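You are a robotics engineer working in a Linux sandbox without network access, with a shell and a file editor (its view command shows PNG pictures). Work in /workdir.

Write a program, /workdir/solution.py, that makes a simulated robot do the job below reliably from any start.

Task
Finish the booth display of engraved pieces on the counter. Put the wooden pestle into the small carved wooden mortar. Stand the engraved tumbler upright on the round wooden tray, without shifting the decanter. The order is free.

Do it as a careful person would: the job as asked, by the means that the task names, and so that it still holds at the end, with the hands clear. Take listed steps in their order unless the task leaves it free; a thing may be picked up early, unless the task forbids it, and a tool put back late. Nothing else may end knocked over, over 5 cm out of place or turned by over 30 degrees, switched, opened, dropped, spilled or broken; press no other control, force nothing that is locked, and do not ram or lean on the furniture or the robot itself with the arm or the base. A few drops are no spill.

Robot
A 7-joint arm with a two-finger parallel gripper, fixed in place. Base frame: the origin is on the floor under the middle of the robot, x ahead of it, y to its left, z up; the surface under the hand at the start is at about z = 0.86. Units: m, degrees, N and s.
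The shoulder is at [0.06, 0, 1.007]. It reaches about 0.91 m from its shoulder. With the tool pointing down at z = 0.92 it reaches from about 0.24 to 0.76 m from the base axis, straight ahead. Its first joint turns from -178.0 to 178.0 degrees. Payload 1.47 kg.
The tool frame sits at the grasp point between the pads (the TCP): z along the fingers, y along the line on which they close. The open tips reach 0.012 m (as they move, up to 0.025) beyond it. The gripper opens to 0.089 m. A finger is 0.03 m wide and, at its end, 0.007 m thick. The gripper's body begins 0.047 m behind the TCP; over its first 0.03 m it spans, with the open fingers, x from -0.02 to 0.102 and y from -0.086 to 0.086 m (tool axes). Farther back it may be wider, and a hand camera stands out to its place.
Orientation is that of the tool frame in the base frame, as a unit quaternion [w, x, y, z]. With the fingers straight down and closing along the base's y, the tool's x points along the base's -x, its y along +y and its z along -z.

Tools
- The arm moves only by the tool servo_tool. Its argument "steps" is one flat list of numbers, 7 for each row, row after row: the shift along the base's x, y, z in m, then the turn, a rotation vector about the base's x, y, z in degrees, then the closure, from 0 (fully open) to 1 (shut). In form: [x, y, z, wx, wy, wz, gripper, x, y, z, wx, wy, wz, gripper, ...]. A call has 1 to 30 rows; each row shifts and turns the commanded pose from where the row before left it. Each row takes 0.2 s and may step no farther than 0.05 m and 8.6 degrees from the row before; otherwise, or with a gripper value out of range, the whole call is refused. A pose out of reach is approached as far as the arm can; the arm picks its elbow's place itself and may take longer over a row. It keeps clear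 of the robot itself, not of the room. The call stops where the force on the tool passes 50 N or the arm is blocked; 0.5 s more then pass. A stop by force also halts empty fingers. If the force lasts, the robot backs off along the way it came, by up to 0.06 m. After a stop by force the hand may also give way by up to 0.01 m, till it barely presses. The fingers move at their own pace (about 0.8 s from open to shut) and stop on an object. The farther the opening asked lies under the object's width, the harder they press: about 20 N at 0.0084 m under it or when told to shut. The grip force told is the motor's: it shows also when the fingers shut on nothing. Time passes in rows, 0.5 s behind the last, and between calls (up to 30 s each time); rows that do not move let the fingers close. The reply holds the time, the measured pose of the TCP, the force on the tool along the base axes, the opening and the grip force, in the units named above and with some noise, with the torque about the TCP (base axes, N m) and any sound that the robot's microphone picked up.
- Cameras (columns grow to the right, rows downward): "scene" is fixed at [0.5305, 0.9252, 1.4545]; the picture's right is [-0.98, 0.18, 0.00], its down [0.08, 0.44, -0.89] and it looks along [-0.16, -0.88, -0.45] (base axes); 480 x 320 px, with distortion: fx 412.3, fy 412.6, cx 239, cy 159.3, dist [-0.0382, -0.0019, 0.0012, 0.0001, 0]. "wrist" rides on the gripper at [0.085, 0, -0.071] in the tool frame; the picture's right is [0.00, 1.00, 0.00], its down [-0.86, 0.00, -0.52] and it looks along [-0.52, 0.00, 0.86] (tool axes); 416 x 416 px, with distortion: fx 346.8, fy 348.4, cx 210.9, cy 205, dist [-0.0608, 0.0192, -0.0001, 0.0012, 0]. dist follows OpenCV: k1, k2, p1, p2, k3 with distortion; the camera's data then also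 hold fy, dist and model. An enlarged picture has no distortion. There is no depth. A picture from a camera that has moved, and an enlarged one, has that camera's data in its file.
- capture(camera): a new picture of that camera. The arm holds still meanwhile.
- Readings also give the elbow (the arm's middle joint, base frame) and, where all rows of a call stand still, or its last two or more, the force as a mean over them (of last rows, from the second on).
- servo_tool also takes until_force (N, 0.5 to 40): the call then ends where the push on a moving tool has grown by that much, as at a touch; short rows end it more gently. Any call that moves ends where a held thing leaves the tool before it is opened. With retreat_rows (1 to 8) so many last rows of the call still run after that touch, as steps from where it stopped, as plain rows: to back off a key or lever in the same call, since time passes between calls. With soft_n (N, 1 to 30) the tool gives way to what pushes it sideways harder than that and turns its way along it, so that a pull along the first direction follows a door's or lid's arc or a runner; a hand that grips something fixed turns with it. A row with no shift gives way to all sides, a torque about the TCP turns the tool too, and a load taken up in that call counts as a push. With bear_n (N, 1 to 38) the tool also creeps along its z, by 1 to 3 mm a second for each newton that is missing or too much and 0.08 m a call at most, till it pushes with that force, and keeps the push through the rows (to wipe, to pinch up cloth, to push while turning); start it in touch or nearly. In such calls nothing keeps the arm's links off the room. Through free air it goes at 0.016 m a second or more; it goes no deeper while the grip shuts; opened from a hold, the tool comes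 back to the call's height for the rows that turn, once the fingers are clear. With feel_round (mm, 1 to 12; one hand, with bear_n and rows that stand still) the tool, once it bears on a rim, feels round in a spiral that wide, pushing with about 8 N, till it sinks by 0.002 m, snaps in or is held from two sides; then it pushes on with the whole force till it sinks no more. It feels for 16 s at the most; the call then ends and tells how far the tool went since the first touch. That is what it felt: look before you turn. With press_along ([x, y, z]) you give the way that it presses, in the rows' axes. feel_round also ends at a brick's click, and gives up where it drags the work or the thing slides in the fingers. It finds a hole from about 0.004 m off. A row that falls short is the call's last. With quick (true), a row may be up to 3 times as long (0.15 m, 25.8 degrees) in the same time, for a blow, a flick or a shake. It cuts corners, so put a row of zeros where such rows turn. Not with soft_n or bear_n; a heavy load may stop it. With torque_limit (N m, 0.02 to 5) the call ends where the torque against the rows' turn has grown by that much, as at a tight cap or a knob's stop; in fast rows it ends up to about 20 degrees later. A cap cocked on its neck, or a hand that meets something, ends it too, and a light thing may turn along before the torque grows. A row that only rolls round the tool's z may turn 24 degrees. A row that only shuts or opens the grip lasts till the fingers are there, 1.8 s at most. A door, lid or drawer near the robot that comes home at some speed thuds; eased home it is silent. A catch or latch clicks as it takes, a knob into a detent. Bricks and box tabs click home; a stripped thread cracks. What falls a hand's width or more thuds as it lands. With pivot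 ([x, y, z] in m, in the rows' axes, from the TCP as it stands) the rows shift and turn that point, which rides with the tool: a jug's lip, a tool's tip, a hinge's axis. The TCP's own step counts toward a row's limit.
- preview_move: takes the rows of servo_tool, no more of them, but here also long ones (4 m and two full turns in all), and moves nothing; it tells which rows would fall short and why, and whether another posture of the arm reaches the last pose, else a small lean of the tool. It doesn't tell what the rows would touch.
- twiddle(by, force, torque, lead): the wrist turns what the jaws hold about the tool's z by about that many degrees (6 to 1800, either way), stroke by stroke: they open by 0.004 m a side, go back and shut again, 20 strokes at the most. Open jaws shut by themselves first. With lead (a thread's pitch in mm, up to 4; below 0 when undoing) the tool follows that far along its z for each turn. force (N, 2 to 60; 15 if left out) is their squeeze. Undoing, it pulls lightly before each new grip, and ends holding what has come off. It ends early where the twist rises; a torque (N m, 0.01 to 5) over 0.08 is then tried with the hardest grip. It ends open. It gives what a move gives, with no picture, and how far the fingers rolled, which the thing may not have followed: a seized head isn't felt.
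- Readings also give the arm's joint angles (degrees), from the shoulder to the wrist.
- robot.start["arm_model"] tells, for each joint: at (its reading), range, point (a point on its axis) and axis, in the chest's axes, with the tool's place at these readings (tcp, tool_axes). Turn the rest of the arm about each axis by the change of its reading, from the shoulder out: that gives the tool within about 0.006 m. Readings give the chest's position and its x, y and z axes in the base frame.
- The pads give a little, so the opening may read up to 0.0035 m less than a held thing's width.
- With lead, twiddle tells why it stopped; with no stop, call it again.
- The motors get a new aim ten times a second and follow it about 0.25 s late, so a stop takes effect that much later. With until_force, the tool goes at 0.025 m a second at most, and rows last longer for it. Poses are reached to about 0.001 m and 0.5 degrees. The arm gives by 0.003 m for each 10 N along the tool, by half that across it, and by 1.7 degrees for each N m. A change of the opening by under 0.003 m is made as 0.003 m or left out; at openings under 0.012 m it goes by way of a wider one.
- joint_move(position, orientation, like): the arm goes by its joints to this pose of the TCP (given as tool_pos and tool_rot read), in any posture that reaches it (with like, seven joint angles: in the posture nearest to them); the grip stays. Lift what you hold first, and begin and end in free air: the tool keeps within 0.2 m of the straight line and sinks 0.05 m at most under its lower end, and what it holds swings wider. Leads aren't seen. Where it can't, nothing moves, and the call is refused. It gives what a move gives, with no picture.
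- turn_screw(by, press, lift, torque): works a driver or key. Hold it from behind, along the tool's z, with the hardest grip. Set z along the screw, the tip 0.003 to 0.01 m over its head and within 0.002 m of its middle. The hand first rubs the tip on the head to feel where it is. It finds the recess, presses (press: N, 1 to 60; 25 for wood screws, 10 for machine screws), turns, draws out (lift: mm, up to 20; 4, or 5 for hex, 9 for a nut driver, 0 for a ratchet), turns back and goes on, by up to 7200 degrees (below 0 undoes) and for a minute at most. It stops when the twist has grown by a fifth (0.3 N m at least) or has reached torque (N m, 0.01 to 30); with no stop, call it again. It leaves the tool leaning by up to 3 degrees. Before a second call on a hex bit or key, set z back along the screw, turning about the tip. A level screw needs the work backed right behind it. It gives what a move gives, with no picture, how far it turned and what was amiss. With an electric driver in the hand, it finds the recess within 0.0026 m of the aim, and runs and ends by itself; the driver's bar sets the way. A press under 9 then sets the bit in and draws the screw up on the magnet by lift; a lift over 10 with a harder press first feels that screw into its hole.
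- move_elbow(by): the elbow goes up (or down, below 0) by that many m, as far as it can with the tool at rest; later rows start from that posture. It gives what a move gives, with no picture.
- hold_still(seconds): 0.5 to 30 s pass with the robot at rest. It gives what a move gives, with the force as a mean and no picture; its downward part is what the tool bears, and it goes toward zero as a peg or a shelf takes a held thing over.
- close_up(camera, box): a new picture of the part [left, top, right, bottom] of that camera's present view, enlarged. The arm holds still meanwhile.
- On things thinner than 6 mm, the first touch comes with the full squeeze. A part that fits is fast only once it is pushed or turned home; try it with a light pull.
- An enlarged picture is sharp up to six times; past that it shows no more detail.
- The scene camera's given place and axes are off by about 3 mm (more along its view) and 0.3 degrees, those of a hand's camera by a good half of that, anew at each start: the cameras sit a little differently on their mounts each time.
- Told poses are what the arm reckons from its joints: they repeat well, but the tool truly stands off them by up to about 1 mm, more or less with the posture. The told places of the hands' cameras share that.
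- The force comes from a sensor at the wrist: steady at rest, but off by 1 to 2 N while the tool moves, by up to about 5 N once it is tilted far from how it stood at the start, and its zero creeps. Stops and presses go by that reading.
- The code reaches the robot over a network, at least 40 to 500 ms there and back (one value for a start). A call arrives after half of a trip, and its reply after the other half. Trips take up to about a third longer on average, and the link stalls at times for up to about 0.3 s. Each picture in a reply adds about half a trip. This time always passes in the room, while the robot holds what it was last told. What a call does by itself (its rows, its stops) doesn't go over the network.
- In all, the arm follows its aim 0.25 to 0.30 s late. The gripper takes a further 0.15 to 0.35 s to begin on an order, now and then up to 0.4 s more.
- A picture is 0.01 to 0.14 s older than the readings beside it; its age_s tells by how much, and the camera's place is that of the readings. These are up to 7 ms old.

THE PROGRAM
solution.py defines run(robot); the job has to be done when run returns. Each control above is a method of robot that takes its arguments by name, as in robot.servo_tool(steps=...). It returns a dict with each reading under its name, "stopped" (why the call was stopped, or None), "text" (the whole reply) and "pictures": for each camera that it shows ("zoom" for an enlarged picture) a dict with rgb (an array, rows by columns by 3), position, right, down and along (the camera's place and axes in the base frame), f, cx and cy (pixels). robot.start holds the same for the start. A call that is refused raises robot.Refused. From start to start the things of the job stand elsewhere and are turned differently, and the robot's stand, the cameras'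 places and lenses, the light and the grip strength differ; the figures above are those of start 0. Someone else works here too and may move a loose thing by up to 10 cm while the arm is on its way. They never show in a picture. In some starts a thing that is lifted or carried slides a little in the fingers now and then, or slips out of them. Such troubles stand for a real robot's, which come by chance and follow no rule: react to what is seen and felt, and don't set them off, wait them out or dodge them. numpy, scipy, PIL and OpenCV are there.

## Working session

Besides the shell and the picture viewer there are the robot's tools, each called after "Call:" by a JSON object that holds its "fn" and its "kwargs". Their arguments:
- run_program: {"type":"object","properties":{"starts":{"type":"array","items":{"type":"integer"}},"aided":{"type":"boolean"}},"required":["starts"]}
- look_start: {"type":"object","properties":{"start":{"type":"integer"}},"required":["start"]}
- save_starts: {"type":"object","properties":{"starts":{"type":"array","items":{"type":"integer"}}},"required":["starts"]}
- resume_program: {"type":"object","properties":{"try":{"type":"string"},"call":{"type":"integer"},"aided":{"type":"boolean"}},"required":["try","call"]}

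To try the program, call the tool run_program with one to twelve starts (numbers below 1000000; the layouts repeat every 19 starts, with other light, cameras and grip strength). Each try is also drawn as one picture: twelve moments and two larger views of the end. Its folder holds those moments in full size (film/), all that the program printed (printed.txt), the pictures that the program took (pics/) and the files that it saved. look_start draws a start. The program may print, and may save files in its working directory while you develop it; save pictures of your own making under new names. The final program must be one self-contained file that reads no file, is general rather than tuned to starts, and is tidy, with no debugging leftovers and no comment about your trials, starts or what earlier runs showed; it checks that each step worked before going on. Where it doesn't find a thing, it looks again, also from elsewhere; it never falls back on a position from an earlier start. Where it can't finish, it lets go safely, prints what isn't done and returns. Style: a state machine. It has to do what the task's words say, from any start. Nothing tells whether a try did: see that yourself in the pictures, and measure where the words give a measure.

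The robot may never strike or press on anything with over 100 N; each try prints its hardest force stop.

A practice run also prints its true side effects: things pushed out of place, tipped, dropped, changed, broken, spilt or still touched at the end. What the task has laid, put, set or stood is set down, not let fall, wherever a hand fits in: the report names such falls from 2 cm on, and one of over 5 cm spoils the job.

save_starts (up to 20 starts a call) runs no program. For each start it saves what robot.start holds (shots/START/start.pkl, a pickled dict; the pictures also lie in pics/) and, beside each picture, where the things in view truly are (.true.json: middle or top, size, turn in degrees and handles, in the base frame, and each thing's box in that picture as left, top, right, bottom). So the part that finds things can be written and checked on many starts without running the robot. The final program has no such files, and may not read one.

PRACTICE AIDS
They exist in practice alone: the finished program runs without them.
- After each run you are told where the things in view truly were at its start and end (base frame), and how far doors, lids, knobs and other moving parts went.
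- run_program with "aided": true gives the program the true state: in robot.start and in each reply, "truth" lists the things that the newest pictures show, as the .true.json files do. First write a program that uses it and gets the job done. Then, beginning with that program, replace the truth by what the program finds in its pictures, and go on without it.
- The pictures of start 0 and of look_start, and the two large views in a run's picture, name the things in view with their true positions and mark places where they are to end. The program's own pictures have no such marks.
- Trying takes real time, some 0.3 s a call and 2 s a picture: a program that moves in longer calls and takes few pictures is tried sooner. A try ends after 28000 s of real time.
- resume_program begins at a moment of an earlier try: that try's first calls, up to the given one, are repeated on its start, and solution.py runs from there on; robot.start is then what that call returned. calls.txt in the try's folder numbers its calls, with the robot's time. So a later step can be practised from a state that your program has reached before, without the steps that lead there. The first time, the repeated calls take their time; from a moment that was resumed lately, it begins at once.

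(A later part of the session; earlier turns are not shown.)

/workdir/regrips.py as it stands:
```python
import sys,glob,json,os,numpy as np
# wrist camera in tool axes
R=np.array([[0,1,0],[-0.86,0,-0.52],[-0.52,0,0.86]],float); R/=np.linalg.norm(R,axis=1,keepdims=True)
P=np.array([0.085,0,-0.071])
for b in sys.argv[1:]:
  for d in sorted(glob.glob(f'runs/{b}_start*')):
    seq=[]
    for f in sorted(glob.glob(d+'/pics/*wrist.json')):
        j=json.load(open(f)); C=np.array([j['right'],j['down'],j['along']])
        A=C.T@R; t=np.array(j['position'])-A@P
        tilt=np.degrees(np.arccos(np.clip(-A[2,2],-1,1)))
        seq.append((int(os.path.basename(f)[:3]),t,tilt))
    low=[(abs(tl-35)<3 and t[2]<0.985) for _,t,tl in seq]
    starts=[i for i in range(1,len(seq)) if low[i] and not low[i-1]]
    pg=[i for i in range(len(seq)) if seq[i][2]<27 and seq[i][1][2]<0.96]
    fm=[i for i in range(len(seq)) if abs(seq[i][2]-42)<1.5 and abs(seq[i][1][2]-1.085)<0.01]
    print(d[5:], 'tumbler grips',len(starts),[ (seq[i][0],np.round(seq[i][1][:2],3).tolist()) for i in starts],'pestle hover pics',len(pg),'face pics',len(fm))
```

Call:
{"fn": "run_program", "kwargs": {"starts": [401,1402,2403,13404,24405,35406,146407,257408,368409,479410,590411,701412]}}

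```text
start 401: the program ran to its end; ended at 137 s after 87 calls; force stops 0; side effects: none; picture: runs/032_start401/film.png
truly, at the start (base frame, m): wooden pestle middle [0.289, 0.22, 0.872], turned -90.0 degrees; wooden mortar middle [0.681, 0.14, 0.912], turned 172.0 degrees; engraved tumbler middle [0.335, -0.2, 0.909], turned 15.0 degrees; wooden tray top [0.745, -0.147, 0.872], turned -90.0 degrees; wooden coaster middle [0.52, -0.18, 0.862], turned -87.0 degrees; slate coaster middle [0.518, -0.04, 0.862], turned -92.0 degrees; glass tile middle [0.525, -0.325, 0.862], turned -92.0 degrees
truly, at the end (base frame, m): wooden pestle middle [0.665, 0.137, 0.954], turned 90.0 degrees; wooden mortar middle [0.681, 0.14, 0.912], turned 172.0 degrees; engraved tumbler middle [0.693, -0.143, 0.921], turned -47.0 degrees; wooden tray top [0.745, -0.147, 0.872], turned -90.0 degrees; star stencil middle [0.535, 0.13, 0.86], turned -87.0 degrees; slate coaster middle [0.518, -0.04, 0.862], turned -92.0 degrees; heart stencil middle [0.53, 0.265, 0.86], turned -94.0 degrees; wooden coaster middle [0.52, -0.18, 0.862], turned -87.0 degrees; air plant middle [0.691, 0.399, 1.011], turned -90.0 degrees; glass stopper middle [0.828, -0.154, 1.087], turned -110.0 degrees; bottle vase middle [0.831, 0.144, 0.962], turned -90.0 degrees
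truly, parts that move: first string upper planter turns from 0 (shut) to 12 (open) degrees: -0 at the start, -0 to -0 on the way, -0 at the end; second string upper planter turns from 0 (shut) to 12 (open) degrees: 0 at the start, 0 to 0 on the way, 0 at the end; red turn button turns from 0 (shut) to 90 (open) degrees: -0 at the start, -0 to -0 on the way, -0 at the end; first string lowest planter turns from 0 (shut) to 12 (open) degrees: 0 at the start, 0 to 0 on the way, 0 at the end; first string lower planter turns from 0 (shut) to 12 (open) degrees: 0 at the start, 0 to 0 on the way, 0 at the end; second string lower planter turns from 0 (shut) to 12 (open) degrees: 0 at the start, 0 to 0 on the way, 0 at the end; top left drawer unit drawer slides from 0 (shut) to 475 (open) mm: 0 at the start, 0 to 0 on the way, 0 at the end; left counter cupboard door turns from 0 (shut) to 108 (open) degrees: 0 at the start, 0 to 0 on the way, 0 at the end
Done: standing the tumbler on the tray.
Done: putting the pestle into the mortar.

start 1402: the program ran to its end; ended at 132 s after 85 calls; force stops 0; side effects: none; picture: runs/032_start1402/film.png
truly, at the start (base frame, m): wooden pestle middle [0.049, 0.431, 0.872], turned -45.0 degrees; wooden mortar middle [0.306, 0.694, 0.912], turned 49.0 degrees; engraved tumbler middle [0.431, 0.156, 0.909], turned -53.0 degrees; wooden tray top [0.631, 0.494, 0.872], turned -45.0 degrees
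truly, at the end (base frame, m): wooden pestle middle [0.302, 0.679, 0.953], turned 156.0 degrees; wooden mortar middle [0.306, 0.694, 0.912], turned 49.0 degrees; engraved tumbler middle [0.591, 0.463, 0.921], turned -117.0 degrees; wooden tray top [0.631, 0.494, 0.872], turned -45.0 degrees; star stencil middle [0.286, 0.541, 0.86], turned -42.0 degrees; slate coaster middle [0.395, 0.409, 0.862], turned -47.0 degrees; heart stencil middle [0.187, 0.633, 0.86], turned -49.0 degrees
truly, parts that move: red turn button turns from 0 (shut) to 90 (open) degrees: -0 at the start, -0 to -0 on the way, -0 at the end; first string upper planter turns from 0 (shut) to 12 (open) degrees: -0 at the start, -0 to -0 on the way, -0 at the end; first string lowest planter turns from 0 (shut) to 12 (open) degrees: 0 at the start, 0 to 0 on the way, 0 at the end; first string lower planter turns from 0 (shut) to 12 (open) degrees: 0 at the start, 0 to 0 on the way, 0 at the end; second string lower planter turns from 0 (shut) to 12 (open) degrees: 0 at the start, 0 to 0 on the way, 0 at the end; top left drawer unit drawer slides from 0 (shut) to 475 (open) mm: 0 at the start, 0 to 0 on the way, 0 at the end; left counter cupboard door turns from 0 (shut) to 108 (open) degrees: 0 at the start, 0 to 0 on the way, 0 at the end
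Done: standing the tumbler on the tray.
Done: putting the pestle into the mortar.

start 2403: the program ran to its end; ended at 137 s after 89 calls; force stops 0; side effects: none; picture: runs/032_start2403/film.png
truly, at the start (base frame, m): wooden pestle middle [0.049, 0.431, 0.872], turned -45.0 degrees; wooden mortar middle [0.349, 0.641, 0.912], turned -90.0 degrees; engraved tumbler middle [0.258, 0.27, 0.909], turned -11.0 degrees; wooden tray top [0.631, 0.494, 0.872], turned -45.0 degrees
truly, at the end (base frame, m): wooden pestle middle [0.342, 0.627, 0.953], turned 155.0 degrees; wooden mortar middle [0.349, 0.641, 0.912], turned -90.0 degrees; engraved tumbler middle [0.593, 0.463, 0.921], turned -104.0 degrees; wooden tray top [0.631, 0.494, 0.872], turned -45.0 degrees; slate coaster middle [0.394, 0.409, 0.862], turned -47.0 degrees; star stencil middle [0.286, 0.541, 0.86], turned -42.0 degrees; heart stencil middle [0.187, 0.633, 0.86], turned -49.0 degrees; wooden coaster middle [0.495, 0.311, 0.862], turned -42.0 degrees
truly, parts that move: first string upper planter turns from 0 (shut) to 12 (open) degrees: -0 at the start, -0 to -0 on the way, -0 at the end; red turn button turns from 0 (shut) to 90 (open) degrees: -0 at the start, -0 to -0 on the way, -0 at the end; left counter cupboard door turns from 0 (shut) to 108 (open) degrees: 0 at the start, 0 to 0 on the way, 0 at the end; first string lowest planter turns from 0 (shut) to 12 (open) degrees: 0 at the start, 0 to 0 on the way, 0 at the end; first string lower planter turns from 0 (shut) to 12 (open) degrees: 0 at the start, 0 to 0 on the way, 0 at the end; second string lower planter turns from 0 (shut) to 12 (open) degrees: 0 at the start, 0 to 0 on the way, 0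 at the end; top left drawer unit drawer slides from 0 (shut) to 475 (open) mm: 0 at the start, 0 to 0 on the way, 0 at the end
Done: standing the tumbler on the tray.
Done: putting the pestle into the mortar.

start 13404: the program ran to its end; ended at 155 s after 96 calls; force stops 0; side effects: none; picture: runs/032_start13404/film.png
truly, at the start (base frame, m): wooden pestle middle [0.049, 0.431, 0.872], turned -45.0 degrees; wooden mortar middle [0.349, 0.641, 0.912], turned -90.0 degrees; engraved tumbler middle [0.258, 0.27, 0.909], turned -11.0 degrees; wooden tray top [0.631, 0.494, 0.872], turned -45.0 degrees; slate coaster middle [0.394, 0.409, 0.862], turned -47.0 degrees; wooden coaster middle [0.495, 0.311, 0.862], turned -42.0 degrees; star stencil middle [0.286, 0.541, 0.86], turned -42.0 degrees; glass stopper middle [0.694, 0.548, 1.087], turned -65.0 degrees
truly, at the end (base frame, m): wooden pestle middle [0.343, 0.627, 0.953], turned 162.0 degrees; wooden mortar middle [0.349, 0.641, 0.912], turned -90.0 degrees; engraved tumbler middle [0.592, 0.463, 0.921], turned -88.0 degrees; wooden tray top [0.631, 0.494, 0.872], turned -45.0 degrees; slate coaster middle [0.394, 0.409, 0.862], turned -47.0 degrees; star stencil middle [0.286, 0.541, 0.86], turned -42.0 degrees; heart stencil middle [0.187, 0.633, 0.86], turned -49.0 degrees; wooden coaster middle [0.495, 0.311, 0.862], turned -42.0 degrees
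truly, parts that move: red turn button turns from 0 (shut) to 90 (open) degrees: -0 at the start, -0 to -0 on the way, -0 at the end; second string upper planter turns from 0 (shut) to 12 (open) degrees: 0 at the start, 0 to 0 on the way, 0 at the end; first string lower planter turns from 0 (shut) to 12 (open) degrees: 0 at the start, 0 to 0 on the way, 0 at the end; second string lowest planter turns from 0 (shut) to 12 (open) degrees: 0 at the start, 0 to 0 on the way, 0 at the end; second string lower planter turns from 0 (shut) to 12 (open) degrees: 0 at the start, 0 to 0 on the way, 0 at the end; top left drawer unit drawer slides from 0 (shut) to 475 (open) mm: 0 at the start, 0 to 0 on the way, 0 at the end; left counter cupboard door turns from 0 (shut) to 108 (open) degrees: 0 at the start, 0 to 0 on the way, 0 at the end
Done: standing the tumbler on the tray.
Done: putting the pestle into the mortar.

start 24405: the program ran to its end; ended at 148 s after 97 calls; force stops 0; side effects: none; picture: runs/032_start24405/film.png
truly, at the start (base frame, m): wooden pestle middle [0.049, 0.431, 0.872], turned -45.0 degrees; wooden mortar middle [0.349, 0.641, 0.912], turned -90.0 degrees; engraved tumbler middle [0.258, 0.27, 0.909], turned -11.0 degrees; wooden tray top [0.631, 0.494, 0.872], turned -45.0 degrees
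truly, at the end (base frame, m): wooden pestle middle [0.342, 0.627, 0.953], turned 142.0 degrees; wooden mortar middle [0.349, 0.641, 0.912], turned -90.0 degrees; engraved tumbler middle [0.586, 0.475, 0.921], turned -86.0 degrees; wooden tray top [0.631, 0.494, 0.872], turned -45.0 degrees; slate coaster middle [0.394, 0.409, 0.862], turned -47.0 degrees; star stencil middle [0.286, 0.541, 0.86], turned -42.0 degrees; heart stencil middle [0.187, 0.633, 0.86], turned -49.0 degrees; wooden coaster middle [0.495, 0.311, 0.862], turned -42.0 degrees
truly, parts that move: first string upper planter turns from 0 (shut) to 12 (open) degrees: -0 at the start, -0 to -0 on the way, -0 at the end; first string lowest planter turns from 0 (shut) to 12 (open) degrees: 0 at the start, 0 to 0 on the way, 0 at the end; first string lower planter turns from 0 (shut) to 12 (open) degrees: 0 at the start, 0 to 0 on the way, 0 at the end; second string lower planter turns from 0 (shut) to 12 (open) degrees: 0 at the start, 0 to 0 on the way, 0 at the end; top left drawer unit drawer slides from 0 (shut) to 475 (open) mm: 0 at the start, 0 to 0 on the way, 0 at the end; left counter cupboard door turns from 0 (shut) to 108 (open) degrees: 0 at the start, 0 to 0 on the way, 0 at the end
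Done: standing the tumbler on the tray.
Done: putting the pestle into the mortar.

start 35406: the program ran to its end; ended at 162 s after 96 calls; force stops 0; side effects: none; picture: runs/032_start35406/film.png
truly, at the start (base frame, m): wooden pestle middle [0.049, 0.431, 0.872], turned -45.0 degrees; wooden mortar middle [0.349, 0.641, 0.912], turned -90.0 degrees; engraved tumbler middle [0.258, 0.27, 0.909], turned -11.0 degrees; wooden tray top [0.631, 0.494, 0.872], turned -45.0 degrees
truly, at the end (base frame, m): wooden pestle middle [0.342, 0.628, 0.953], turned 161.0 degrees; wooden mortar middle [0.349, 0.641, 0.912], turned -90.0 degrees; engraved tumbler middle [0.594, 0.465, 0.921], turned -87.0 degrees; wooden tray top [0.631, 0.494, 0.872], turned -45.0 degrees; slate coaster middle [0.394, 0.409, 0.862], turned -47.0 degrees; star stencil middle [0.286, 0.541, 0.86], turned -42.0 degrees; heart stencil middle [0.187, 0.633, 0.86], turned -49.0 degrees; wooden coaster middle [0.495, 0.311, 0.862], turned -42.0 degrees
truly, parts that move: first string upper planter turns from 0 (shut) to 12 (open) degrees: -0 at the start, -0 to -0 on the way, -0 at the end; red turn button turns from 0 (shut) to 90 (open) degrees: -0 at the start, -0 to -0 on the way, -0 at the end; first string lowest planter turns from 0 (shut) to 12 (open) degrees: 0 at the start, 0 to 0 on the way, 0 at the end; first string lower planter turns from 0 (shut) to 12 (open) degrees: 0 at the start, 0 to 0 on the way, 0 at the end; second string lower planter turns from 0 (shut) to 12 (open) degrees: 0 at the start, 0 to 0 on the way, 0 at the end; top left drawer unit drawer slides from 0 (shut) to 475 (open) mm: 0 at the start, 0 to 0 on the way, 0 at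 the end; left counter cupboard door turns from 0 (shut) to 108 (open) degrees: 0 at the start, 0 to 0 on the way, 0 at the end
Done: standing the tumbler on the tray.
Done: putting the pestle into the mortar.

start 146407: the program ran to its end; ended at 153 s after 92 calls; force stops 0; side effects: none; picture: runs/032_start146407/film.png
truly, at the start (base frame, m): wooden pestle middle [0.289, 0.32, 0.872], turned -90.0 degrees; wooden mortar middle [0.71, 0.378, 0.912], turned -90.0 degrees; engraved tumbler middle [0.32, 0.147, 0.909], turned -145.0 degrees; wooden tray top [0.745, -0.047, 0.872], turned -90.0 degrees; wooden coaster middle [0.52, -0.08, 0.862], turned -87.0 degrees; slate coaster middle [0.518, 0.06, 0.862], turned -92.0 degrees; glass tile middle [0.525, -0.225, 0.862], turned -92.0 degrees; glass stopper middle [0.828, -0.053, 1.087], turned -110.0 degrees; red turn button middle [0.563, -0.335, 0.894], turned to -0.0 degrees (shut 0.0, open 90.0); wooden tray middle [0.745, -0.047, 0.871], turned -138.0 degrees; glass decanter middle [0.828, -0.053, 0.974], turned -110.0 degrees; star stencil middle [0.535, 0.23, 0.86], turned -87.0 degrees
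truly, at the end (base frame, m): wooden pestle middle [0.697, 0.37, 0.953], turned 131.0 degrees; wooden mortar middle [0.71, 0.378, 0.912], turned -90.0 degrees; engraved tumbler middle [0.693, -0.034, 0.921], turned 104.0 degrees; star stencil middle [0.535, 0.23, 0.86], turned -87.0 degrees; slate coaster middle [0.518, 0.06, 0.862], turned -92.0 degrees; heart stencil middle [0.53, 0.365, 0.86], turned -94.0 degrees
truly, parts that move: red turn button turns from 0 (shut) to 90 (open) degrees: -0 at the start, -0 to -0 on the way, -0 at the end; first string upper planter turns from 0 (shut) to 12 (open) degrees: -0 at the start, -0 to -0 on the way, -0 at the end; second string upper planter turns from 0 (shut) to 12 (open) degrees: 0 at the start, 0 to 0 on the way, 0 at the end; left counter cupboard door turns from 0 (shut) to 108 (open) degrees: 0 at the start, 0 to 0 on the way, 0 at the end; first string lowest planter turns from 0 (shut) to 12 (open) degrees: 0 at the start, 0 to 0 on the way, 0 at the end; first string lower planter turns from 0 (shut) to 12 (open) degrees: 0 at the start, 0 to 0 on the way, 0 at the end; second string lower planter turns from 0 (shut) to 12 (open) degrees: 0 at the start, 0 to 0 on the way, 0 at the end; top left drawer unit drawer slides from 0 (shut) to 475 (open) mm: 0 at the start, 0 to 0 on the way, 0 at the end
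Done: standing the tumbler on the tray.
Done: putting the pestle into the mortar.

start 257408: the program ran to its end; ended at 134 s after 88 calls; force stops 0; side effects: none; picture: runs/032_start257408/film.png
truly, at the start (base frame, m): wooden pestle middle [0.049, 0.431, 0.872], turned -45.0 degrees; wooden mortar middle [0.306, 0.694, 0.912], turned 49.0 degrees; engraved tumbler middle [0.431, 0.156, 0.909], turned -53.0 degrees; wooden tray top [0.631, 0.494, 0.872], turned -45.0 degrees; slate coaster middle [0.394, 0.409, 0.862], turned -47.0 degrees; star stencil middle [0.286, 0.541, 0.86], turned -42.0 degrees; wooden coaster middle [0.495, 0.311, 0.862], turned -42.0 degrees
truly, at the end (base frame, m): wooden pestle middle [0.303, 0.68, 0.952], turned 159.0 degrees; wooden mortar middle [0.306, 0.694, 0.912], turned 49.0 degrees; engraved tumbler middle [0.588, 0.478, 0.921], turned -118.0 degrees; wooden tray top [0.631, 0.494, 0.872], turned -45.0 degrees; star stencil middle [0.286, 0.541, 0.86], turned -42.0 degrees; slate coaster middle [0.394, 0.409, 0.862], turned -47.0 degrees; heart stencil middle [0.187, 0.633, 0.86], turned -49.0 degrees
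truly, parts that move: red turn button turns from 0 (shut) to 90 (open) degrees: -0 at the start, -0 to -0 on the way, -0 at the end; first string upper planter turns from 0 (shut) to 12 (open) degrees: -0 at the start, -0 to -0 on the way, -0 at the end; first string lowest planter turns from 0 (shut) to 12 (open) degrees: 0 at the start, 0 to 0 on the way, 0 at the end; first string lower planter turns from 0 (shut) to 12 (open) degrees: 0 at the start, 0 to 0 on the way, 0 at the end; second string lower planter turns from 0 (shut) to 12 (open) degrees: 0 at the start, 0 to 0 on the way, 0 at the end; top left drawer unit drawer slides from 0 (shut) to 475 (open) mm: 0 at the start, 0 to 0 on the way, 0 at the end; left counter cupboard door turns from 0 (shut) to 108 (open) degrees: 0 at the start, 0 to 0 on the way, 0 at the end
Done: standing the tumbler on the tray.
Done: putting the pestle into the mortar.

start 368409: the program ran to its end; ended at 143 s after 89 calls; force stops 0; side effects: none; picture: runs/032_start368409/film.png
truly, at the start (base frame, m): wooden pestle middle [0.289, 0.27, 0.872], turned -90.0 degrees; wooden mortar middle [0.64, 0.284, 0.912], turned 153.0 degrees; engraved tumbler middle [0.346, 0.172, 0.909], turned -24.0 degrees; wooden tray top [0.745, -0.097, 0.872], turned -90.0 degrees
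truly, at the end (base frame, m): wooden pestle middle [0.627, 0.277, 0.953], turned 114.0 degrees; wooden mortar middle [0.64, 0.284, 0.912], turned 153.0 degrees; engraved tumbler middle [0.698, -0.076, 0.921], turned -127.0 degrees; star stencil middle [0.535, 0.18, 0.86], turned -87.0 degrees; heart stencil middle [0.53, 0.315, 0.86], turned -94.0 degrees; slate coaster middle [0.518, 0.01, 0.862], turned -92.0 degrees; air plant middle [0.691, 0.449, 1.011], turned -90.0 degrees; diamond stencil middle [0.535, 0.45, 0.86], turned -88.0 degrees
truly, parts that move: second string upper planter turns from 0 (shut) to 12 (open) degrees: 0 at the start, 0 to 0 on the way, 0 at the end; red turn button turns from 0 (shut) to 90 (open) degrees: -0 at the start, -0 to -0 on the way, -0 at the end; first string lowest planter turns from 0 (shut) to 12 (open) degrees: 0 at the start, 0 to 0 on the way, 0 at the end; second string lower planter turns from 0 (shut) to 12 (open) degrees: 0 at the start, 0 to 0 on the way, 0 at the end; top left drawer unit drawer slides from 0 (shut) to 475 (open) mm: 0 at the start, 0 to 0 on the way, 0 at the end; left counter cupboard door turns from 0 (shut) to 108 (open) degrees: 0 at the start, 0 to 0 on the way, 0 at the end; first string lower planter turns from 0 (shut) to 12 (open) degrees: 0 at the start, 0 to 0 on the way, 0 at the end
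Done: standing the tumbler on the tray.
Done: putting the pestle into the mortar.

start 479410: the program ran to its end; ended at 146 s after 87 calls; force stops 0; side effects: none; picture: runs/032_start479410/film.png
truly, at the start (base frame, m): wooden pestle middle [0.289, 0.22, 0.872], turned -90.0 degrees; wooden mortar middle [0.681, 0.14, 0.912], turned 172.0 degrees; engraved tumbler middle [0.335, -0.2, 0.909], turned 15.0 degrees; wooden tray top [0.745, -0.147, 0.872], turned -90.0 degrees; slate coaster middle [0.518, -0.04, 0.862], turned -92.0 degrees; wooden coaster middle [0.52, -0.18, 0.862], turned -87.0 degrees
truly, at the end (base frame, m): wooden pestle middle [0.665, 0.136, 0.954], turned 104.0 degrees; wooden mortar middle [0.681, 0.14, 0.912], turned 172.0 degrees; engraved tumbler middle [0.692, -0.142, 0.921], turned -47.0 degrees; wooden tray top [0.745, -0.147, 0.872], turned -90.0 degrees; star stencil middle [0.535, 0.13, 0.86], turned -87.0 degrees; slate coaster middle [0.518, -0.04, 0.862], turned -92.0 degrees; heart stencil middle [0.53, 0.265, 0.86], turned -94.0 degrees; wooden coaster middle [0.52, -0.18, 0.862], turned -87.0 degrees; air plant middle [0.691, 0.399, 1.011], turned -90.0 degrees; glass stopper middle [0.828, -0.153, 1.087], turned -110.0 degrees
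truly, parts that move: red turn button turns from 0 (shut) to 90 (open) degrees: -0 at the start, -0 to -0 on the way, -0 at the end; first string lowest planter turns from 0 (shut) to 12 (open) degrees: 0 at the start, 0 to 0 on the way, 0 at the end; first string lower planter turns from 0 (shut) to 12 (open) degrees: 0 at the start, 0 to 0 on the way, 0 at the end; top left drawer unit drawer slides from 0 (shut) to 475 (open) mm: 0 at the start, 0 to 0 on the way, 0 at the end; left counter cupboard door turns from 0 (shut) to 108 (open) degrees: 0 at the start, 0 to 0 on the way, 0 at the end
Done: standing the tumbler on the tray.
Done: putting the pestle into the mortar.

start 590411: the program ran to its end; ended at 157 s after 85 calls; force stops 0; side effects: none; picture: runs/032_start590411/film.png
truly, at the start (base frame, m): wooden pestle middle [0.289, 0.27, 0.872], turned -90.0 degrees; wooden mortar middle [0.651, 0.201, 0.912], turned 4.0 degrees; engraved tumbler middle [0.374, 0.046, 0.909], turned -125.0 degrees; wooden tray top [0.745, -0.097, 0.872], turned -90.0 degrees; heart stencil middle [0.53, 0.315, 0.86], turned -94.0 degrees
truly, at the end (base frame, m): wooden pestle middle [0.636, 0.196, 0.954], turned 110.0 degrees; wooden mortar middle [0.651, 0.201, 0.912], turned 4.0 degrees; engraved tumbler middle [0.692, -0.092, 0.921], turned 151.0 degrees; wooden tray top [0.745, -0.097, 0.872], turned -90.0 degrees; star stencil middle [0.535, 0.18, 0.86], turned -87.0 degrees; slate coaster middle [0.518, 0.01, 0.862], turned -92.0 degrees; heart stencil middle [0.53, 0.315, 0.86], turned -94.0 degrees; wooden coaster middle [0.52, -0.13, 0.862], turned -87.0 degrees; air plant middle [0.691, 0.449, 1.011], turned -90.0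 degrees
truly, parts that move: first string upper planter turns from 0 (shut) to 12 (open) degrees: -0 at the start, -0 to -0 on the way, -0 at the end; second string upper planter turns from 0 (shut) to 12 (open) degrees: 0 at the start, 0 to 0 on the way, 0 at the end; red turn button turns from 0 (shut) to 90 (open) degrees: -0 at the start, -0 to -0 on the way, -0 at the end; first string lowest planter turns from 0 (shut) to 12 (open) degrees: 0 at the start, 0 to 0 on the way, 0 at the end; first string lower planter turns from 0 (shut) to 12 (open) degrees: 0 at the start, 0 to 0 on the way, 0 at the end; second string lower planter turns from 0 (shut) to 12 (open) degrees: 0 at the start, 0 to 0 on the way, 0 at the end; top left drawer unit drawer slides from 0 (shut) to 475 (open) mm: 0 at the start, 0 to 0 on the way, 0 at the end; left counter cupboard door turns from 0 (shut) to 108 (open) degrees: 0 at the start, 0 to 0 on the way, 0 at the end
Done: standing the tumbler on the tray.
Done: putting the pestle into the mortar.

start 701412: the program ran to its end; ended at 140 s after 84 calls; force stops 0; side effects: none; picture: runs/032_start701412/film.png
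truly, at the start (base frame, m): wooden pestle middle [0.049, 0.431, 0.872], turned -45.0 degrees; wooden mortar middle [0.262, 0.719, 0.912], turned 148.0 degrees; engraved tumbler middle [0.288, 0.292, 0.909], turned 12.0 degrees; wooden tray top [0.631, 0.494, 0.872], turned -45.0 degrees; wooden coaster middle [0.495, 0.311, 0.862], turned -42.0 degrees; slate coaster middle [0.394, 0.409, 0.862], turned -47.0 degrees
truly, at the end (base frame, m): wooden pestle middle [0.258, 0.704, 0.954], turned 165.0 degrees; wooden mortar middle [0.262, 0.719, 0.912], turned 148.0 degrees; engraved tumbler middle [0.586, 0.466, 0.921], turned -66.0 degrees; wooden tray top [0.631, 0.494, 0.872], turned -45.0 degrees; star stencil middle [0.286, 0.541, 0.86], turned -42.0 degrees; slate coaster middle [0.394, 0.409, 0.862], turned -47.0 degrees; heart stencil middle [0.187, 0.633, 0.86], turned -49.0 degrees
truly, parts that move: first string upper planter turns from 0 (shut) to 12 (open) degrees: -0 at the start, -0 to -0 on the way, -0 at the end; first string lowest planter turns from 0 (shut) to 12 (open) degrees: 0 at the start, 0 to 0 on the way, 0 at the end; first string lower planter turns from 0 (shut) to 12 (open) degrees: 0 at the start, 0 to 0 on the way, 0 at the end; second string lower planter turns from 0 (shut) to 12 (open) degrees: 0 at the start, 0 to 0 on the way, 0 at the end; top left drawer unit drawer slides from 0 (shut) to 475 (open) mm: 0 at the start, 0 to 0 on the way, 0 at the end; left counter cupboard door turns from 0 (shut) to 108 (open) degrees: 0 at the start, 0 to 0 on the way, 0 at the end
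Done: standing the tumbler on the tray.
Done: putting the pestle into the mortar.
```

Call:
{"fn": "run_program", "kwargs": {"starts": [8000,8001,8002,8003,8004,8005,8006,8007,8008,8009,8010,8011]}}

```text
start 8000: the program ran to its end; ended at 134 s after 79 calls; force stops 0; side effects: none; picture: runs/033_start8000/film.png
truly, at the start (base frame, m): wooden pestle middle [0.049, 0.431, 0.872], turned -45.0 degrees; wooden mortar middle [0.356, 0.657, 0.912], turned 56.0 degrees; engraved tumbler middle [0.371, 0.269, 0.909], turned -20.0 degrees; wooden tray top [0.631, 0.494, 0.872], turned -45.0 degrees
truly, at the end (base frame, m): wooden pestle middle [0.349, 0.644, 0.953], turned 146.0 degrees; wooden mortar middle [0.356, 0.657, 0.912], turned 56.0 degrees; engraved tumbler middle [0.585, 0.473, 0.921], turned -104.0 degrees; wooden tray top [0.631, 0.494, 0.872], turned -45.0 degrees; slate coaster middle [0.395, 0.409, 0.862], turned -47.0 degrees; star stencil middle [0.286, 0.541, 0.86], turned -42.0 degrees; heart stencil middle [0.187, 0.633, 0.86], turned -49.0 degrees; wooden coaster middle [0.495, 0.311, 0.862], turned -42.0 degrees
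truly, parts that move: red turn button turns from 0 (shut) to 90 (open) degrees: -0 at the start, -0 to -0 on the way, -0 at the end; first string upper planter turns from 0 (shut) to 12 (open) degrees: -0 at the start, -0 to -0 on the way, -0 at the end; first string lowest planter turns from 0 (shut) to 12 (open) degrees: 0 at the start, 0 to 0 on the way, 0 at the end; first string lower planter turns from 0 (shut) to 12 (open) degrees: 0 at the start, 0 to 0 on the way, 0 at the end; second string lower planter turns from 0 (shut) to 12 (open) degrees: 0 at the start, 0 to 0 on the way, 0 at the end; top left drawer unit drawer slides from 0 (shut) to 475 (open) mm: 0 at the start, 0 to 0 on the way, 0 at the end; left counter cupboard door turns from 0 (shut) to 108 (open) degrees: 0 at the start, 0 to 0 on the way, 0 at the end
Done: standing the tumbler on the tray.
Done: putting the pestle into the mortar.

start 8001: the program ran to its end; ended at 136 s after 87 calls; force stops 0; side effects: none; picture: runs/033_start8001/film.png
truly, at the start (base frame, m): wooden pestle middle [0.289, 0.22, 0.872], turned -90.0 degrees; wooden mortar middle [0.681, 0.14, 0.912], turned 172.0 degrees; engraved tumbler middle [0.335, -0.2, 0.909], turned 15.0 degrees; wooden tray top [0.745, -0.147, 0.872], turned -90.0 degrees; star stencil middle [0.535, 0.13, 0.86], turned -87.0 degrees; slate coaster middle [0.518, -0.04, 0.862], turned -92.0 degrees; heart stencil middle [0.53, 0.265, 0.86], turned -94.0 degrees
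truly, at the end (base frame, m): wooden pestle middle [0.666, 0.138, 0.953], turned 104.0 degrees; wooden mortar middle [0.681, 0.14, 0.912], turned 172.0 degrees; engraved tumbler middle [0.7, -0.126, 0.921], turned -45.0 degrees; wooden tray top [0.745, -0.147, 0.872], turned -90.0 degrees; star stencil middle [0.535, 0.13, 0.86], turned -87.0 degrees; slate coaster middle [0.518, -0.04, 0.862], turned -92.0 degrees; heart stencil middle [0.53, 0.265, 0.86], turned -94.0 degrees; wooden coaster middle [0.52, -0.18, 0.862], turned -87.0 degrees; air plant middle [0.691, 0.399, 1.011], turned -90.0 degrees; glass stopper middle [0.828, -0.154, 1.087], turned -110.0 degrees; bottle vase middle [0.831, 0.144, 0.962], turned -90.0 degrees
truly, parts that move: first string upper planter turns from 0 (shut) to 12 (open) degrees: -0 at the start, -0 to -0 on the way, -0 at the end; second string upper planter turns from 0 (shut) to 12 (open) degrees: 0 at the start, 0 to 0 on the way, 0 at the end; red turn button turns from 0 (shut) to 90 (open) degrees: -0 at the start, -0 to -0 on the way, -0 at the end; first string lowest planter turns from 0 (shut) to 12 (open) degrees: 0 at the start, 0 to 0 on the way, 0 at the end; first string lower planter turns from 0 (shut) to 12 (open) degrees: 0 at the start, 0 to 0 on the way, 0 at the end; second string lower planter turns from 0 (shut) to 12 (open) degrees: 0 at the start, 0 to 0 on the way, 0 at the end; top left drawer unit drawer slides from 0 (shut) to 475 (open) mm: 0 at the start, 0 to 0 on the way, 0 at the end; left counter cupboard door turns from 0 (shut) to 108 (open) degrees: 0 at the start, 0 to 0 on the way, 0 at the end
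Done: standing the tumbler on the tray.
Done: putting the pestle into the mortar.

start 8002: the program ran to its end; ended at 195 s after 99 calls; force stops 0; side effects: none; picture: runs/033_start8002/film.png
truly, at the start (base frame, m): wooden pestle middle [0.389, 0.22, 0.872], turned -90.0 degrees; wooden mortar middle [0.81, 0.278, 0.912], turned -90.0 degrees; engraved tumbler middle [0.403, -0.104, 0.909], turned 19.0 degrees; wooden tray top [0.845, -0.147, 0.872], turned -90.0 degrees
truly, at the end (base frame, m): wooden pestle middle [0.795, 0.274, 0.953], turned 109.0 degrees; wooden mortar middle [0.81, 0.278, 0.912], turned -90.0 degrees; engraved tumbler middle [0.794, -0.142, 0.921], turned -49.0 degrees; star stencil middle [0.635, 0.13, 0.86], turned -87.0 degrees; heart stencil middle [0.63, 0.265, 0.86], turned -94.0 degrees; slate coaster middle [0.618, -0.04, 0.862], turned -92.0 degrees
truly, parts that move: first string upper planter turns from 0 (shut) to 12 (open) degrees: -0 at the start, -0 to -0 on the way, -0 at the end; red turn button turns from 0 (shut) to 90 (open) degrees: -0 at the start, -0 to -0 on the way, -0 at the end; first string lowest planter turns from 0 (shut) to 12 (open) degrees: 0 at the start, 0 to 0 on the way, 0 at the end; first string lower planter turns from 0 (shut) to 12 (open) degrees: 0 at the start, 0 to 0 on the way, 0 at the end; second string lower planter turns from 0 (shut) to 12 (open) degrees: 0 at the start, 0 to 0 on the way, 0 at the end; top left drawer unit drawer slides from 0 (shut) to 475 (open) mm: 0 at the start, 0 to 0 on the way, 0 at the end; left counter cupboard door turns from 0 (shut) to 108 (open) degrees: 0 at the start, 0 to 0 on the way, 0 at the end
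Done: standing the tumbler on the tray.
Done: putting the pestle into the mortar.

start 8003: the program ran to its end; ended at 121 s after 85 calls; force stops 0; side effects: none; picture: runs/033_start8003/film.png
truly, at the start (base frame, m): wooden pestle middle [0.084, 0.395, 0.872], turned -45.0 degrees; wooden mortar middle [0.366, 0.608, 0.912], turned -31.0 degrees; engraved tumbler middle [0.414, 0.227, 0.909], turned 70.0 degrees; wooden tray top [0.666, 0.458, 0.872], turned -45.0 degrees; slate coaster middle [0.43, 0.373, 0.862], turned -47.0 degrees; star stencil middle [0.322, 0.506, 0.86], turned -42.0 degrees; wooden coaster middle [0.53, 0.276, 0.862], turned -42.0 degrees; heart stencil middle [0.223, 0.598, 0.86], turned -49.0 degrees; glass stopper middle [0.729, 0.512, 1.087], turned -65.0 degrees
truly, at the end (base frame, m): wooden pestle middle [0.359, 0.595, 0.953], turned 152.0 degrees; wooden mortar middle [0.366, 0.608, 0.912], turned -31.0 degrees; engraved tumbler middle [0.623, 0.431, 0.921], turned -12.0 degrees; wooden tray top [0.666, 0.458, 0.872], turned -45.0 degrees; star stencil middle [0.322, 0.506, 0.86], turned -42.0 degrees; slate coaster middle [0.43, 0.373, 0.862], turned -47.0 degrees; heart stencil middle [0.223, 0.598, 0.86], turned -49.0 degrees
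truly, parts that move: first string upper planter turns from 0 (shut) to 12 (open) degrees: -0 at the start, -0 to -0 on the way, -0 at the end; red turn button turns from 0 (shut) to 90 (open) degrees: -0 at the start, -0 to -0 on the way, -0 at the end; first string lowest planter turns from 0 (shut) to 12 (open) degrees: 0 at the start, 0 to 0 on the way, 0 at the end; first string lower planter turns from 0 (shut) to 12 (open) degrees: 0 at the start, 0 to 0 on the way, 0 at the end; second string lower planter turns from 0 (shut) to 12 (open) degrees: 0 at the start, 0 to 0 on the way, 0 at the end; top left drawer unit drawer slides from 0 (shut) to 475 (open) mm: 0 at the start, 0 to 0 on the way, 0 at the end; left counter cupboard door turns from 0 (shut) to 108 (open) degrees: 0 at the start, 0 to 0 on the way, 0 at the end
Done: standing the tumbler on the tray.
Done: putting the pestle into the mortar.

start 8004: the program ran to its end; ended at 168 s after 113 calls; force stops 0; side effects: none; picture: runs/033_start8004/film.png
truly, at the start (base frame, m): wooden pestle middle [0.289, 0.27, 0.872], turned -90.0 degrees; wooden mortar middle [0.651, 0.201, 0.912], turned 4.0 degrees; engraved tumbler middle [0.374, 0.047, 0.909], turned -126.0 degrees; wooden tray top [0.745, -0.097, 0.872], turned -90.0 degrees
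truly, at the end (base frame, m): wooden pestle middle [0.637, 0.195, 0.954], turned 101.0 degrees; wooden mortar middle [0.651, 0.201, 0.912], turned 4.0 degrees; engraved tumbler middle [0.695, -0.085, 0.921], turned 147.0 degrees; wooden tray top [0.745, -0.097, 0.872], turned -90.0 degrees; star stencil middle [0.535, 0.18, 0.86], turned -87.0 degrees; slate coaster middle [0.518, 0.01, 0.862], turned -92.0 degrees; heart stencil middle [0.53, 0.315, 0.86], turned -94.0 degrees; wooden coaster middle [0.52, -0.13, 0.862], turned -87.0 degrees
truly, parts that move: red turn button turns from 0 (shut) to 90 (open) degrees: -0 at the start, -0 to -0 on the way, -0 at the end; first string lowest planter turns from 0 (shut) to 12 (open) degrees: 0 at the start, 0 to 0 on the way, 0 at the end; second string lowest planter turns from 0 (shut) to 12 (open) degrees: 0 at the start, 0 to 0 on the way, 0 at the end; top left drawer unit drawer slides from 0 (shut) to 475 (open) mm: 0 at the start, 0 to 0 on the way, 0 at the end; left counter cupboard door turns from 0 (shut) to 108 (open) degrees: 0 at the start, 0 to 0 on the way, 0 at the end; first string lower planter turns from 0 (shut) to 12 (open) degrees: 0 at the start, 0 to 0 on the way, 0 at the end
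Done: standing the tumbler on the tray.
Done: putting the pestle into the mortar.

start 8005: the program ran to its end; ended at 136 s after 89 calls; force stops 0; side effects: none; picture: runs/033_start8005/film.png
truly, at the start (base frame, m): wooden pestle middle [0.049, 0.431, 0.872], turned -45.0 degrees; wooden mortar middle [0.351, 0.688, 0.912], turned -132.0 degrees; engraved tumbler middle [0.3, 0.229, 0.909], turned 86.0 degrees; wooden tray top [0.631, 0.494, 0.872], turned -45.0 degrees; slate coaster middle [0.395, 0.409, 0.862], turned -47.0 degrees; wooden coaster middle [0.495, 0.311, 0.862], turned -42.0 degrees
truly, at the end (base frame, m): wooden pestle middle [0.346, 0.673, 0.954], turned 142.0 degrees; wooden mortar middle [0.351, 0.688, 0.912], turned -133.0 degrees; engraved tumbler middle [0.584, 0.47, 0.921], turned -1.0 degrees; wooden tray top [0.631, 0.494, 0.872], turned -45.0 degrees; star stencil middle [0.286, 0.541, 0.86], turned -42.0 degrees; slate coaster middle [0.395, 0.409, 0.862], turned -47.0 degrees; heart stencil middle [0.187, 0.633, 0.86], turned -49.0 degrees; wooden coaster middle [0.495, 0.311, 0.862], turned -42.0 degrees
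truly, parts that move: first string upper planter turns from 0 (shut) to 12 (open) degrees: -0 at the start, -0 to -0 on the way, -0 at the end; red turn button turns from 0 (shut) to 90 (open) degrees: -0 at the start, -0 to -0 on the way, -0 at the end; first string lowest planter turns from 0 (shut) to 12 (open) degrees: 0 at the start, 0 to 0 on the way, 0 at the end; first string lower planter turns from 0 (shut) to 12 (open) degrees: 0 at the start, 0 to 0 on the way, 0 at the end; second string lower planter turns from 0 (shut) to 12 (open) degrees: 0 at the start, 0 to 0 on the way, 0 at the end; top left drawer unit drawer slides from 0 (shut) to 475 (open) mm: 0 at the start, 0 to 0 on the way, 0 at the end; left counter cupboard door turns from 0 (shut) to 108 (open) degrees: 0 at the start, 0 to 0 on the way, 0 at the end
Done: standing the tumbler on the tray.
Done: putting the pestle into the mortar.

start 8006: the program ran to its end; ended at 174 s after 93 calls; force stops 0; side effects: none; picture: runs/033_start8006/film.png
truly, at the start (base frame, m): wooden pestle middle [0.389, 0.27, 0.872], turned -90.0 degrees; wooden mortar middle [0.81, 0.328, 0.912], turned -90.0 degrees; engraved tumbler middle [0.426, -0.107, 0.909], turned 75.0 degrees; wooden tray top [0.845, -0.097, 0.872], turned -90.0 degrees; heart stencil middle [0.63, 0.315, 0.86], turned -94.0 degrees
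truly, at the end (base frame, m): wooden pestle middle [0.797, 0.32, 0.953], turned 111.0 degrees; wooden mortar middle [0.81, 0.328, 0.912], turned -90.0 degrees; engraved tumbler middle [0.798, -0.079, 0.921], turned 0.0 degrees; wooden tray top [0.845, -0.097, 0.872], turned -90.0 degrees; star stencil middle [0.635, 0.18, 0.86], turned -87.0 degrees; slate coaster middle [0.618, 0.01, 0.862], turned -92.0 degrees; heart stencil middle [0.63, 0.315, 0.86], turned -94.0 degrees
truly, parts that move: first string upper planter turns from 0 (shut) to 12 (open) degrees: -0 at the start, -0 to -0 on the way, -0 at the end; first string lowest planter turns from 0 (shut) to 12 (open) degrees: 0 at the start, 0 to 0 on the way, 0 at the end; first string lower planter turns from 0 (shut) to 12 (open) degrees: 0 at the start, 0 to 0 on the way, 0 at the end; second string lower planter turns from 0 (shut) to 12 (open) degrees: 0 at the start, 0 to 0 on the way, 0 at the end; top left drawer unit drawer slides from 0 (shut) to 475 (open) mm: 0 at the start, 0 to 0 on the way, 0 at the end; left counter cupboard door turns from 0 (shut) to 108 (open) degrees: 0 at the start, 0 to 0 on the way, 0 at the end
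Done: standing the tumbler on the tray.
Done: putting the pestle into the mortar.

start 8007: the program ran to its end; ended at 134 s after 86 calls; force stops 0; side effects: none; picture: runs/033_start8007/film.png
truly, at the start (base frame, m): wooden pestle middle [0.049, 0.431, 0.872], turned -45.0 degrees; wooden mortar middle [0.262, 0.719, 0.912], turned 148.0 degrees; engraved tumbler middle [0.288, 0.292, 0.909], turned 12.0 degrees; wooden tray top [0.631, 0.494, 0.872], turned -45.0 degrees; wooden coaster middle [0.495, 0.311, 0.862], turned -42.0 degrees; slate coaster middle [0.394, 0.409, 0.862], turned -47.0 degrees
truly, at the end (base frame, m): wooden pestle middle [0.258, 0.703, 0.954], turned 156.0 degrees; wooden mortar middle [0.262, 0.719, 0.912], turned 148.0 degrees; engraved tumbler middle [0.595, 0.463, 0.921], turned -62.0 degrees; wooden tray top [0.631, 0.494, 0.872], turned -45.0 degrees; star stencil middle [0.286, 0.541, 0.86], turned -42.0 degrees; slate coaster middle [0.394, 0.409, 0.862], turned -47.0 degrees; heart stencil middle [0.187, 0.633, 0.86], turned -49.0 degrees
truly, parts that move: first string upper planter turns from 0 (shut) to 12 (open) degrees: -0 at the start, -0 to -0 on the way, -0 at the end; first string lowest planter turns from 0 (shut) to 12 (open) degrees: 0 at the start, 0 to 0 on the way, 0 at the end; first string lower planter turns from 0 (shut) to 12 (open) degrees: 0 at the start, 0 to 0 on the way, 0 at the end; second string lower planter turns from 0 (shut) to 12 (open) degrees: 0 at the start, 0 to 0 on the way, 0 at the end; top left drawer unit drawer slides from 0 (shut) to 475 (open) mm: 0 at the start, 0 to 0 on the way, 0 at the end; left counter cupboard door turns from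 0 (shut) to 108 (open) degrees: 0 at the start, 0 to 0 on the way, 0 at the end
Done: standing the tumbler on the tray.
Done: putting the pestle into the mortar.

start 8008: the program ran to its end; ended at 154 s after 106 calls; force stops 0; side effects: none; picture: runs/033_start8008/film.png
truly, at the start (base frame, m): wooden pestle middle [0.049, 0.431, 0.872], turned -45.0 degrees; wooden mortar middle [0.349, 0.641, 0.912], turned -90.0 degrees; engraved tumbler middle [0.258, 0.27, 0.909], turned -11.0 degrees; wooden tray top [0.631, 0.494, 0.872], turned -45.0 degrees
truly, at the end (base frame, m): wooden pestle middle [0.341, 0.627, 0.954], turned 142.0 degrees; wooden mortar middle [0.349, 0.641, 0.912], turned -90.0 degrees; engraved tumbler middle [0.591, 0.462, 0.921], turned -87.0 degrees; wooden tray top [0.631, 0.494, 0.872], turned -45.0 degrees; slate coaster middle [0.394, 0.409, 0.862], turned -47.0 degrees; star stencil middle [0.286, 0.541, 0.86], turned -42.0 degrees; heart stencil middle [0.187, 0.633, 0.86], turned -49.0 degrees; wooden coaster middle [0.495, 0.311, 0.862], turned -42.0 degrees
truly, parts that move: red turn button turns from 0 (shut) to 90 (open) degrees: -0 at the start, -0 to -0 on the way, -0 at the end; first string upper planter turns from 0 (shut) to 12 (open) degrees: -0 at the start, -0 to -0 on the way, -0 at the end; first string lowest planter turns from 0 (shut) to 12 (open) degrees: 0 at the start, 0 to 0 on the way, 0 at the end; first string lower planter turns from 0 (shut) to 12 (open) degrees: 0 at the start, 0 to 0 on the way, 0 at the end; second string lower planter turns from 0 (shut) to 12 (open) degrees: 0 at the start, 0 to 0 on the way, 0 at the end; top left drawer unit drawer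 slides from 0 (shut) to 475 (open) mm: 0 at the start, 0 to 0 on the way, 0 at the end; left counter cupboard door turns from 0 (shut) to 108 (open) degrees: 0 at the start, 0 to 0 on the way, 0 at the end
Done: standing the tumbler on the tray.
Done: putting the pestle into the mortar.

start 8009: the program ran to its end; ended at 144 s after 90 calls; force stops 0; side effects: none; picture: runs/033_start8009/film.png
truly, at the start (base frame, m): wooden pestle middle [0.289, 0.27, 0.872], turned -90.0 degrees; wooden mortar middle [0.71, 0.328, 0.912], turned -90.0 degrees; engraved tumbler middle [0.355, 0.134, 0.909], turned -58.0 degrees; wooden tray top [0.745, -0.097, 0.872], turned -90.0 degrees; heart stencil middle [0.53, 0.315, 0.86], turned -94.0 degrees; star stencil middle [0.535, 0.18, 0.86], turned -87.0 degrees
truly, at the end (base frame, m): wooden pestle middle [0.696, 0.32, 0.954], turned 119.0 degrees; wooden mortar middle [0.71, 0.328, 0.912], turned -90.0 degrees; engraved tumbler middle [0.694, -0.088, 0.921], turned -157.0 degrees; star stencil middle [0.535, 0.18, 0.86], turned -87.0 degrees; heart stencil middle [0.53, 0.315, 0.86], turned -94.0 degrees; slate coaster middle [0.518, 0.01, 0.862], turned -92.0 degrees; air plant middle [0.691, 0.449, 1.011], turned -90.0 degrees; diamond stencil middle [0.535, 0.45, 0.86], turned -88.0 degrees
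truly, parts that move: first string upper planter turns from 0 (shut) to 12 (open) degrees: -0 at the start, -0 to -0 on the way, -0 at the end; second string upper planter turns from 0 (shut) to 12 (open) degrees: 0 at the start, 0 to 0 on the way, 0 at the end; red turn button turns from 0 (shut) to 90 (open) degrees: -0 at the start, -0 to -0 on the way, -0 at the end; first string lowest planter turns from 0 (shut) to 12 (open) degrees: 0 at the start, 0 to 0 on the way, 0 at the end; first string lower planter turns from 0 (shut) to 12 (open) degrees: 0 at the start, 0 to 0 on the way, 0 at the end; second string lower planter turns from 0 (shut) to 12 (open) degrees: 0 at the start, 0 to 0 on the way, 0 at the end; top left drawer unit drawer slides from 0 (shut) to 475 (open) mm: 0 at the start, 0 to 0 on the way, 0 at the end; left counter cupboard door turns from 0 (shut) to 108 (open) degrees: 0 at the start, 0 to 0 on the way, 0 at the end
Done: standing the tumbler on the tray.
Done: putting the pestle into the mortar.

start 8010: the program ran to its end; ended at 134 s after 86 calls; force stops 0; side effects: none; picture: runs/033_start8010/film.png
truly, at the start (base frame, m): wooden pestle middle [0.013, 0.466, 0.872], turned -45.0 degrees; wooden mortar middle [0.266, 0.709, 0.912], turned 155.0 degrees; engraved tumbler middle [0.189, 0.393, 0.909], turned -121.0 degrees; wooden tray top [0.595, 0.529, 0.872], turned -45.0 degrees; wooden coaster middle [0.459, 0.347, 0.862], turned -42.0 degrees; slate coaster middle [0.359, 0.444, 0.862], turned -47.0 degrees; glass tile middle [0.566, 0.248, 0.862], turned -47.0 degrees
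truly, at the end (base frame, m): wooden pestle middle [0.261, 0.694, 0.954], turned 164.0 degrees; wooden mortar middle [0.266, 0.709, 0.912], turned 155.0 degrees; engraved tumbler middle [0.545, 0.504, 0.921], turned 164.0 degrees; slate coaster middle [0.359, 0.444, 0.862], turned -47.0 degrees; star stencil middle [0.251, 0.576, 0.86], turned -42.0 degrees; heart stencil middle [0.152, 0.668, 0.86], turned -49.0 degrees; wooden coaster middle [0.459, 0.347, 0.862], turned -42.0 degrees
truly, parts that move: red turn button turns from 0 (shut) to 90 (open) degrees: -0 at the start, -0 to -0 on the way, -0 at the end; first string upper planter turns from 0 (shut) to 12 (open) degrees: -0 at the start, -0 to -0 on the way, -0 at the end; second string upper planter turns from 0 (shut) to 12 (open) degrees: 0 at the start, 0 to 0 on the way, 0 at the end; first string lowest planter turns from 0 (shut) to 12 (open) degrees: 0 at the start, 0 to 0 on the way, 0 at the end; first string lower planter turns from 0 (shut) to 12 (open) degrees: 0 at the start, 0 to 0 on the way, 0 at the end; second string lower planter turns from 0 (shut) to 12 (open) degrees: 0 at the start, 0 to 0 on the way, 0 at the end; top left drawer unit drawer slides from 0 (shut) to 475 (open) mm: 0 at the start, 0 to 0 on the way, 0 at the end; left counter cupboard door turns from 0 (shut) to 108 (open) degrees: 0 at the start, 0 to 0 on the way, 0 at the end
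Done: standing the tumbler on the tray.
Done: putting the pestle into the mortar.

start 8011: the program ran to its end; ended at 150 s after 92 calls; force stops 0; side effects: none; picture: runs/033_start8011/film.png
truly, at the start (base frame, m): wooden pestle middle [0.289, 0.32, 0.872], turned -90.0 degrees; wooden mortar middle [0.71, 0.378, 0.912], turned -90.0 degrees; engraved tumbler middle [0.32, 0.147, 0.909], turned -145.0 degrees; wooden tray top [0.745, -0.047, 0.872], turned -90.0 degrees; wooden coaster middle [0.52, -0.08, 0.862], turned -87.0 degrees; slate coaster middle [0.518, 0.06, 0.862], turned -92.0 degrees; glass tile middle [0.525, -0.225, 0.862], turned -92.0 degrees; star stencil middle [0.535, 0.23, 0.86], turned -87.0 degrees
truly, at the end (base frame, m): wooden pestle middle [0.697, 0.37, 0.953], turned 119.0 degrees; wooden mortar middle [0.71, 0.378, 0.912], turned -90.0 degrees; engraved tumbler middle [0.697, -0.026, 0.921], turned 112.0 degrees; star stencil middle [0.535, 0.23, 0.86], turned -87.0 degrees; slate coaster middle [0.518, 0.06, 0.862], turned -92.0 degrees; heart stencil middle [0.53, 0.365, 0.86], turned -94.0 degrees
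truly, parts that move: first string upper planter turns from 0 (shut) to 12 (open) degrees: -0 at the start, -0 to -0 on the way, -0 at the end; red turn button turns from 0 (shut) to 90 (open) degrees: -0 at the start, -0 to -0 on the way, -0 at the end; left counter cupboard door turns from 0 (shut) to 108 (open) degrees: 0 at the start, 0 to 0 on the way, 0 at the end; first string lowest planter turns from 0 (shut) to 12 (open) degrees: 0 at the start, 0 to 0 on the way, 0 at the end; first string lower planter turns from 0 (shut) to 12 (open) degrees: 0 at the start, 0 to 0 on the way, 0 at the end; second string lower planter turns from 0 (shut) to 12 (open) degrees: 0 at the start, 0 to 0 on the way, 0 at the end; top left drawer unit drawer slides from 0 (shut) to 475 (open) mm: 0 at the start, 0 to 0 on the way, 0 at the end
Done: standing the tumbler on the tray.
Done: putting the pestle into the mortar.
```

```bash
cd /workdir && python3 regrips.py 032
```

```text
032_start13404 tumbler grips 2 [(26, [0.256, 0.27]), (42, [0.274, 0.281])] pestle hover pics 1 face pics 2
032_start1402 tumbler grips 1 [(27, [0.431, 0.158])] pestle hover pics 1 face pics 2
032_start146407 tumbler grips 1 [(31, [0.319, 0.149])] pestle hover pics 1 face pics 2
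032_start2403 tumbler grips 1 [(31, [0.192, 0.268])] pestle hover pics 1 face pics 2
032_start24405 tumbler grips 2 [(32, [0.296, 0.327]), (48, [0.334, 0.346])] pestle hover pics 1 face pics 2
032_start257408 tumbler grips 1 [(28, [0.432, 0.154])] pestle hover pics 1 face pics 2
032_start35406 tumbler grips 2 [(26, [0.258, 0.269]), (48, [0.368, 0.333])] pestle hover pics 1 face pics 2
032_start368409 tumbler grips 1 [(33, [0.348, 0.176])] pestle hover pics 1 face pics 2
032_start401 tumbler grips 1 [(33, [0.337, -0.198])] pestle hover pics 1 face pics 2
032_start479410 tumbler grips 1 [(33, [0.335, -0.198])] pestle hover pics 1 face pics 2
032_start590411 tumbler grips 1 [(34, [0.373, 0.045])] pestle hover pics 1 face pics 2
032_start701412 tumbler grips 1 [(26, [0.285, 0.293])] pestle hover pics 1 face pics 2
```

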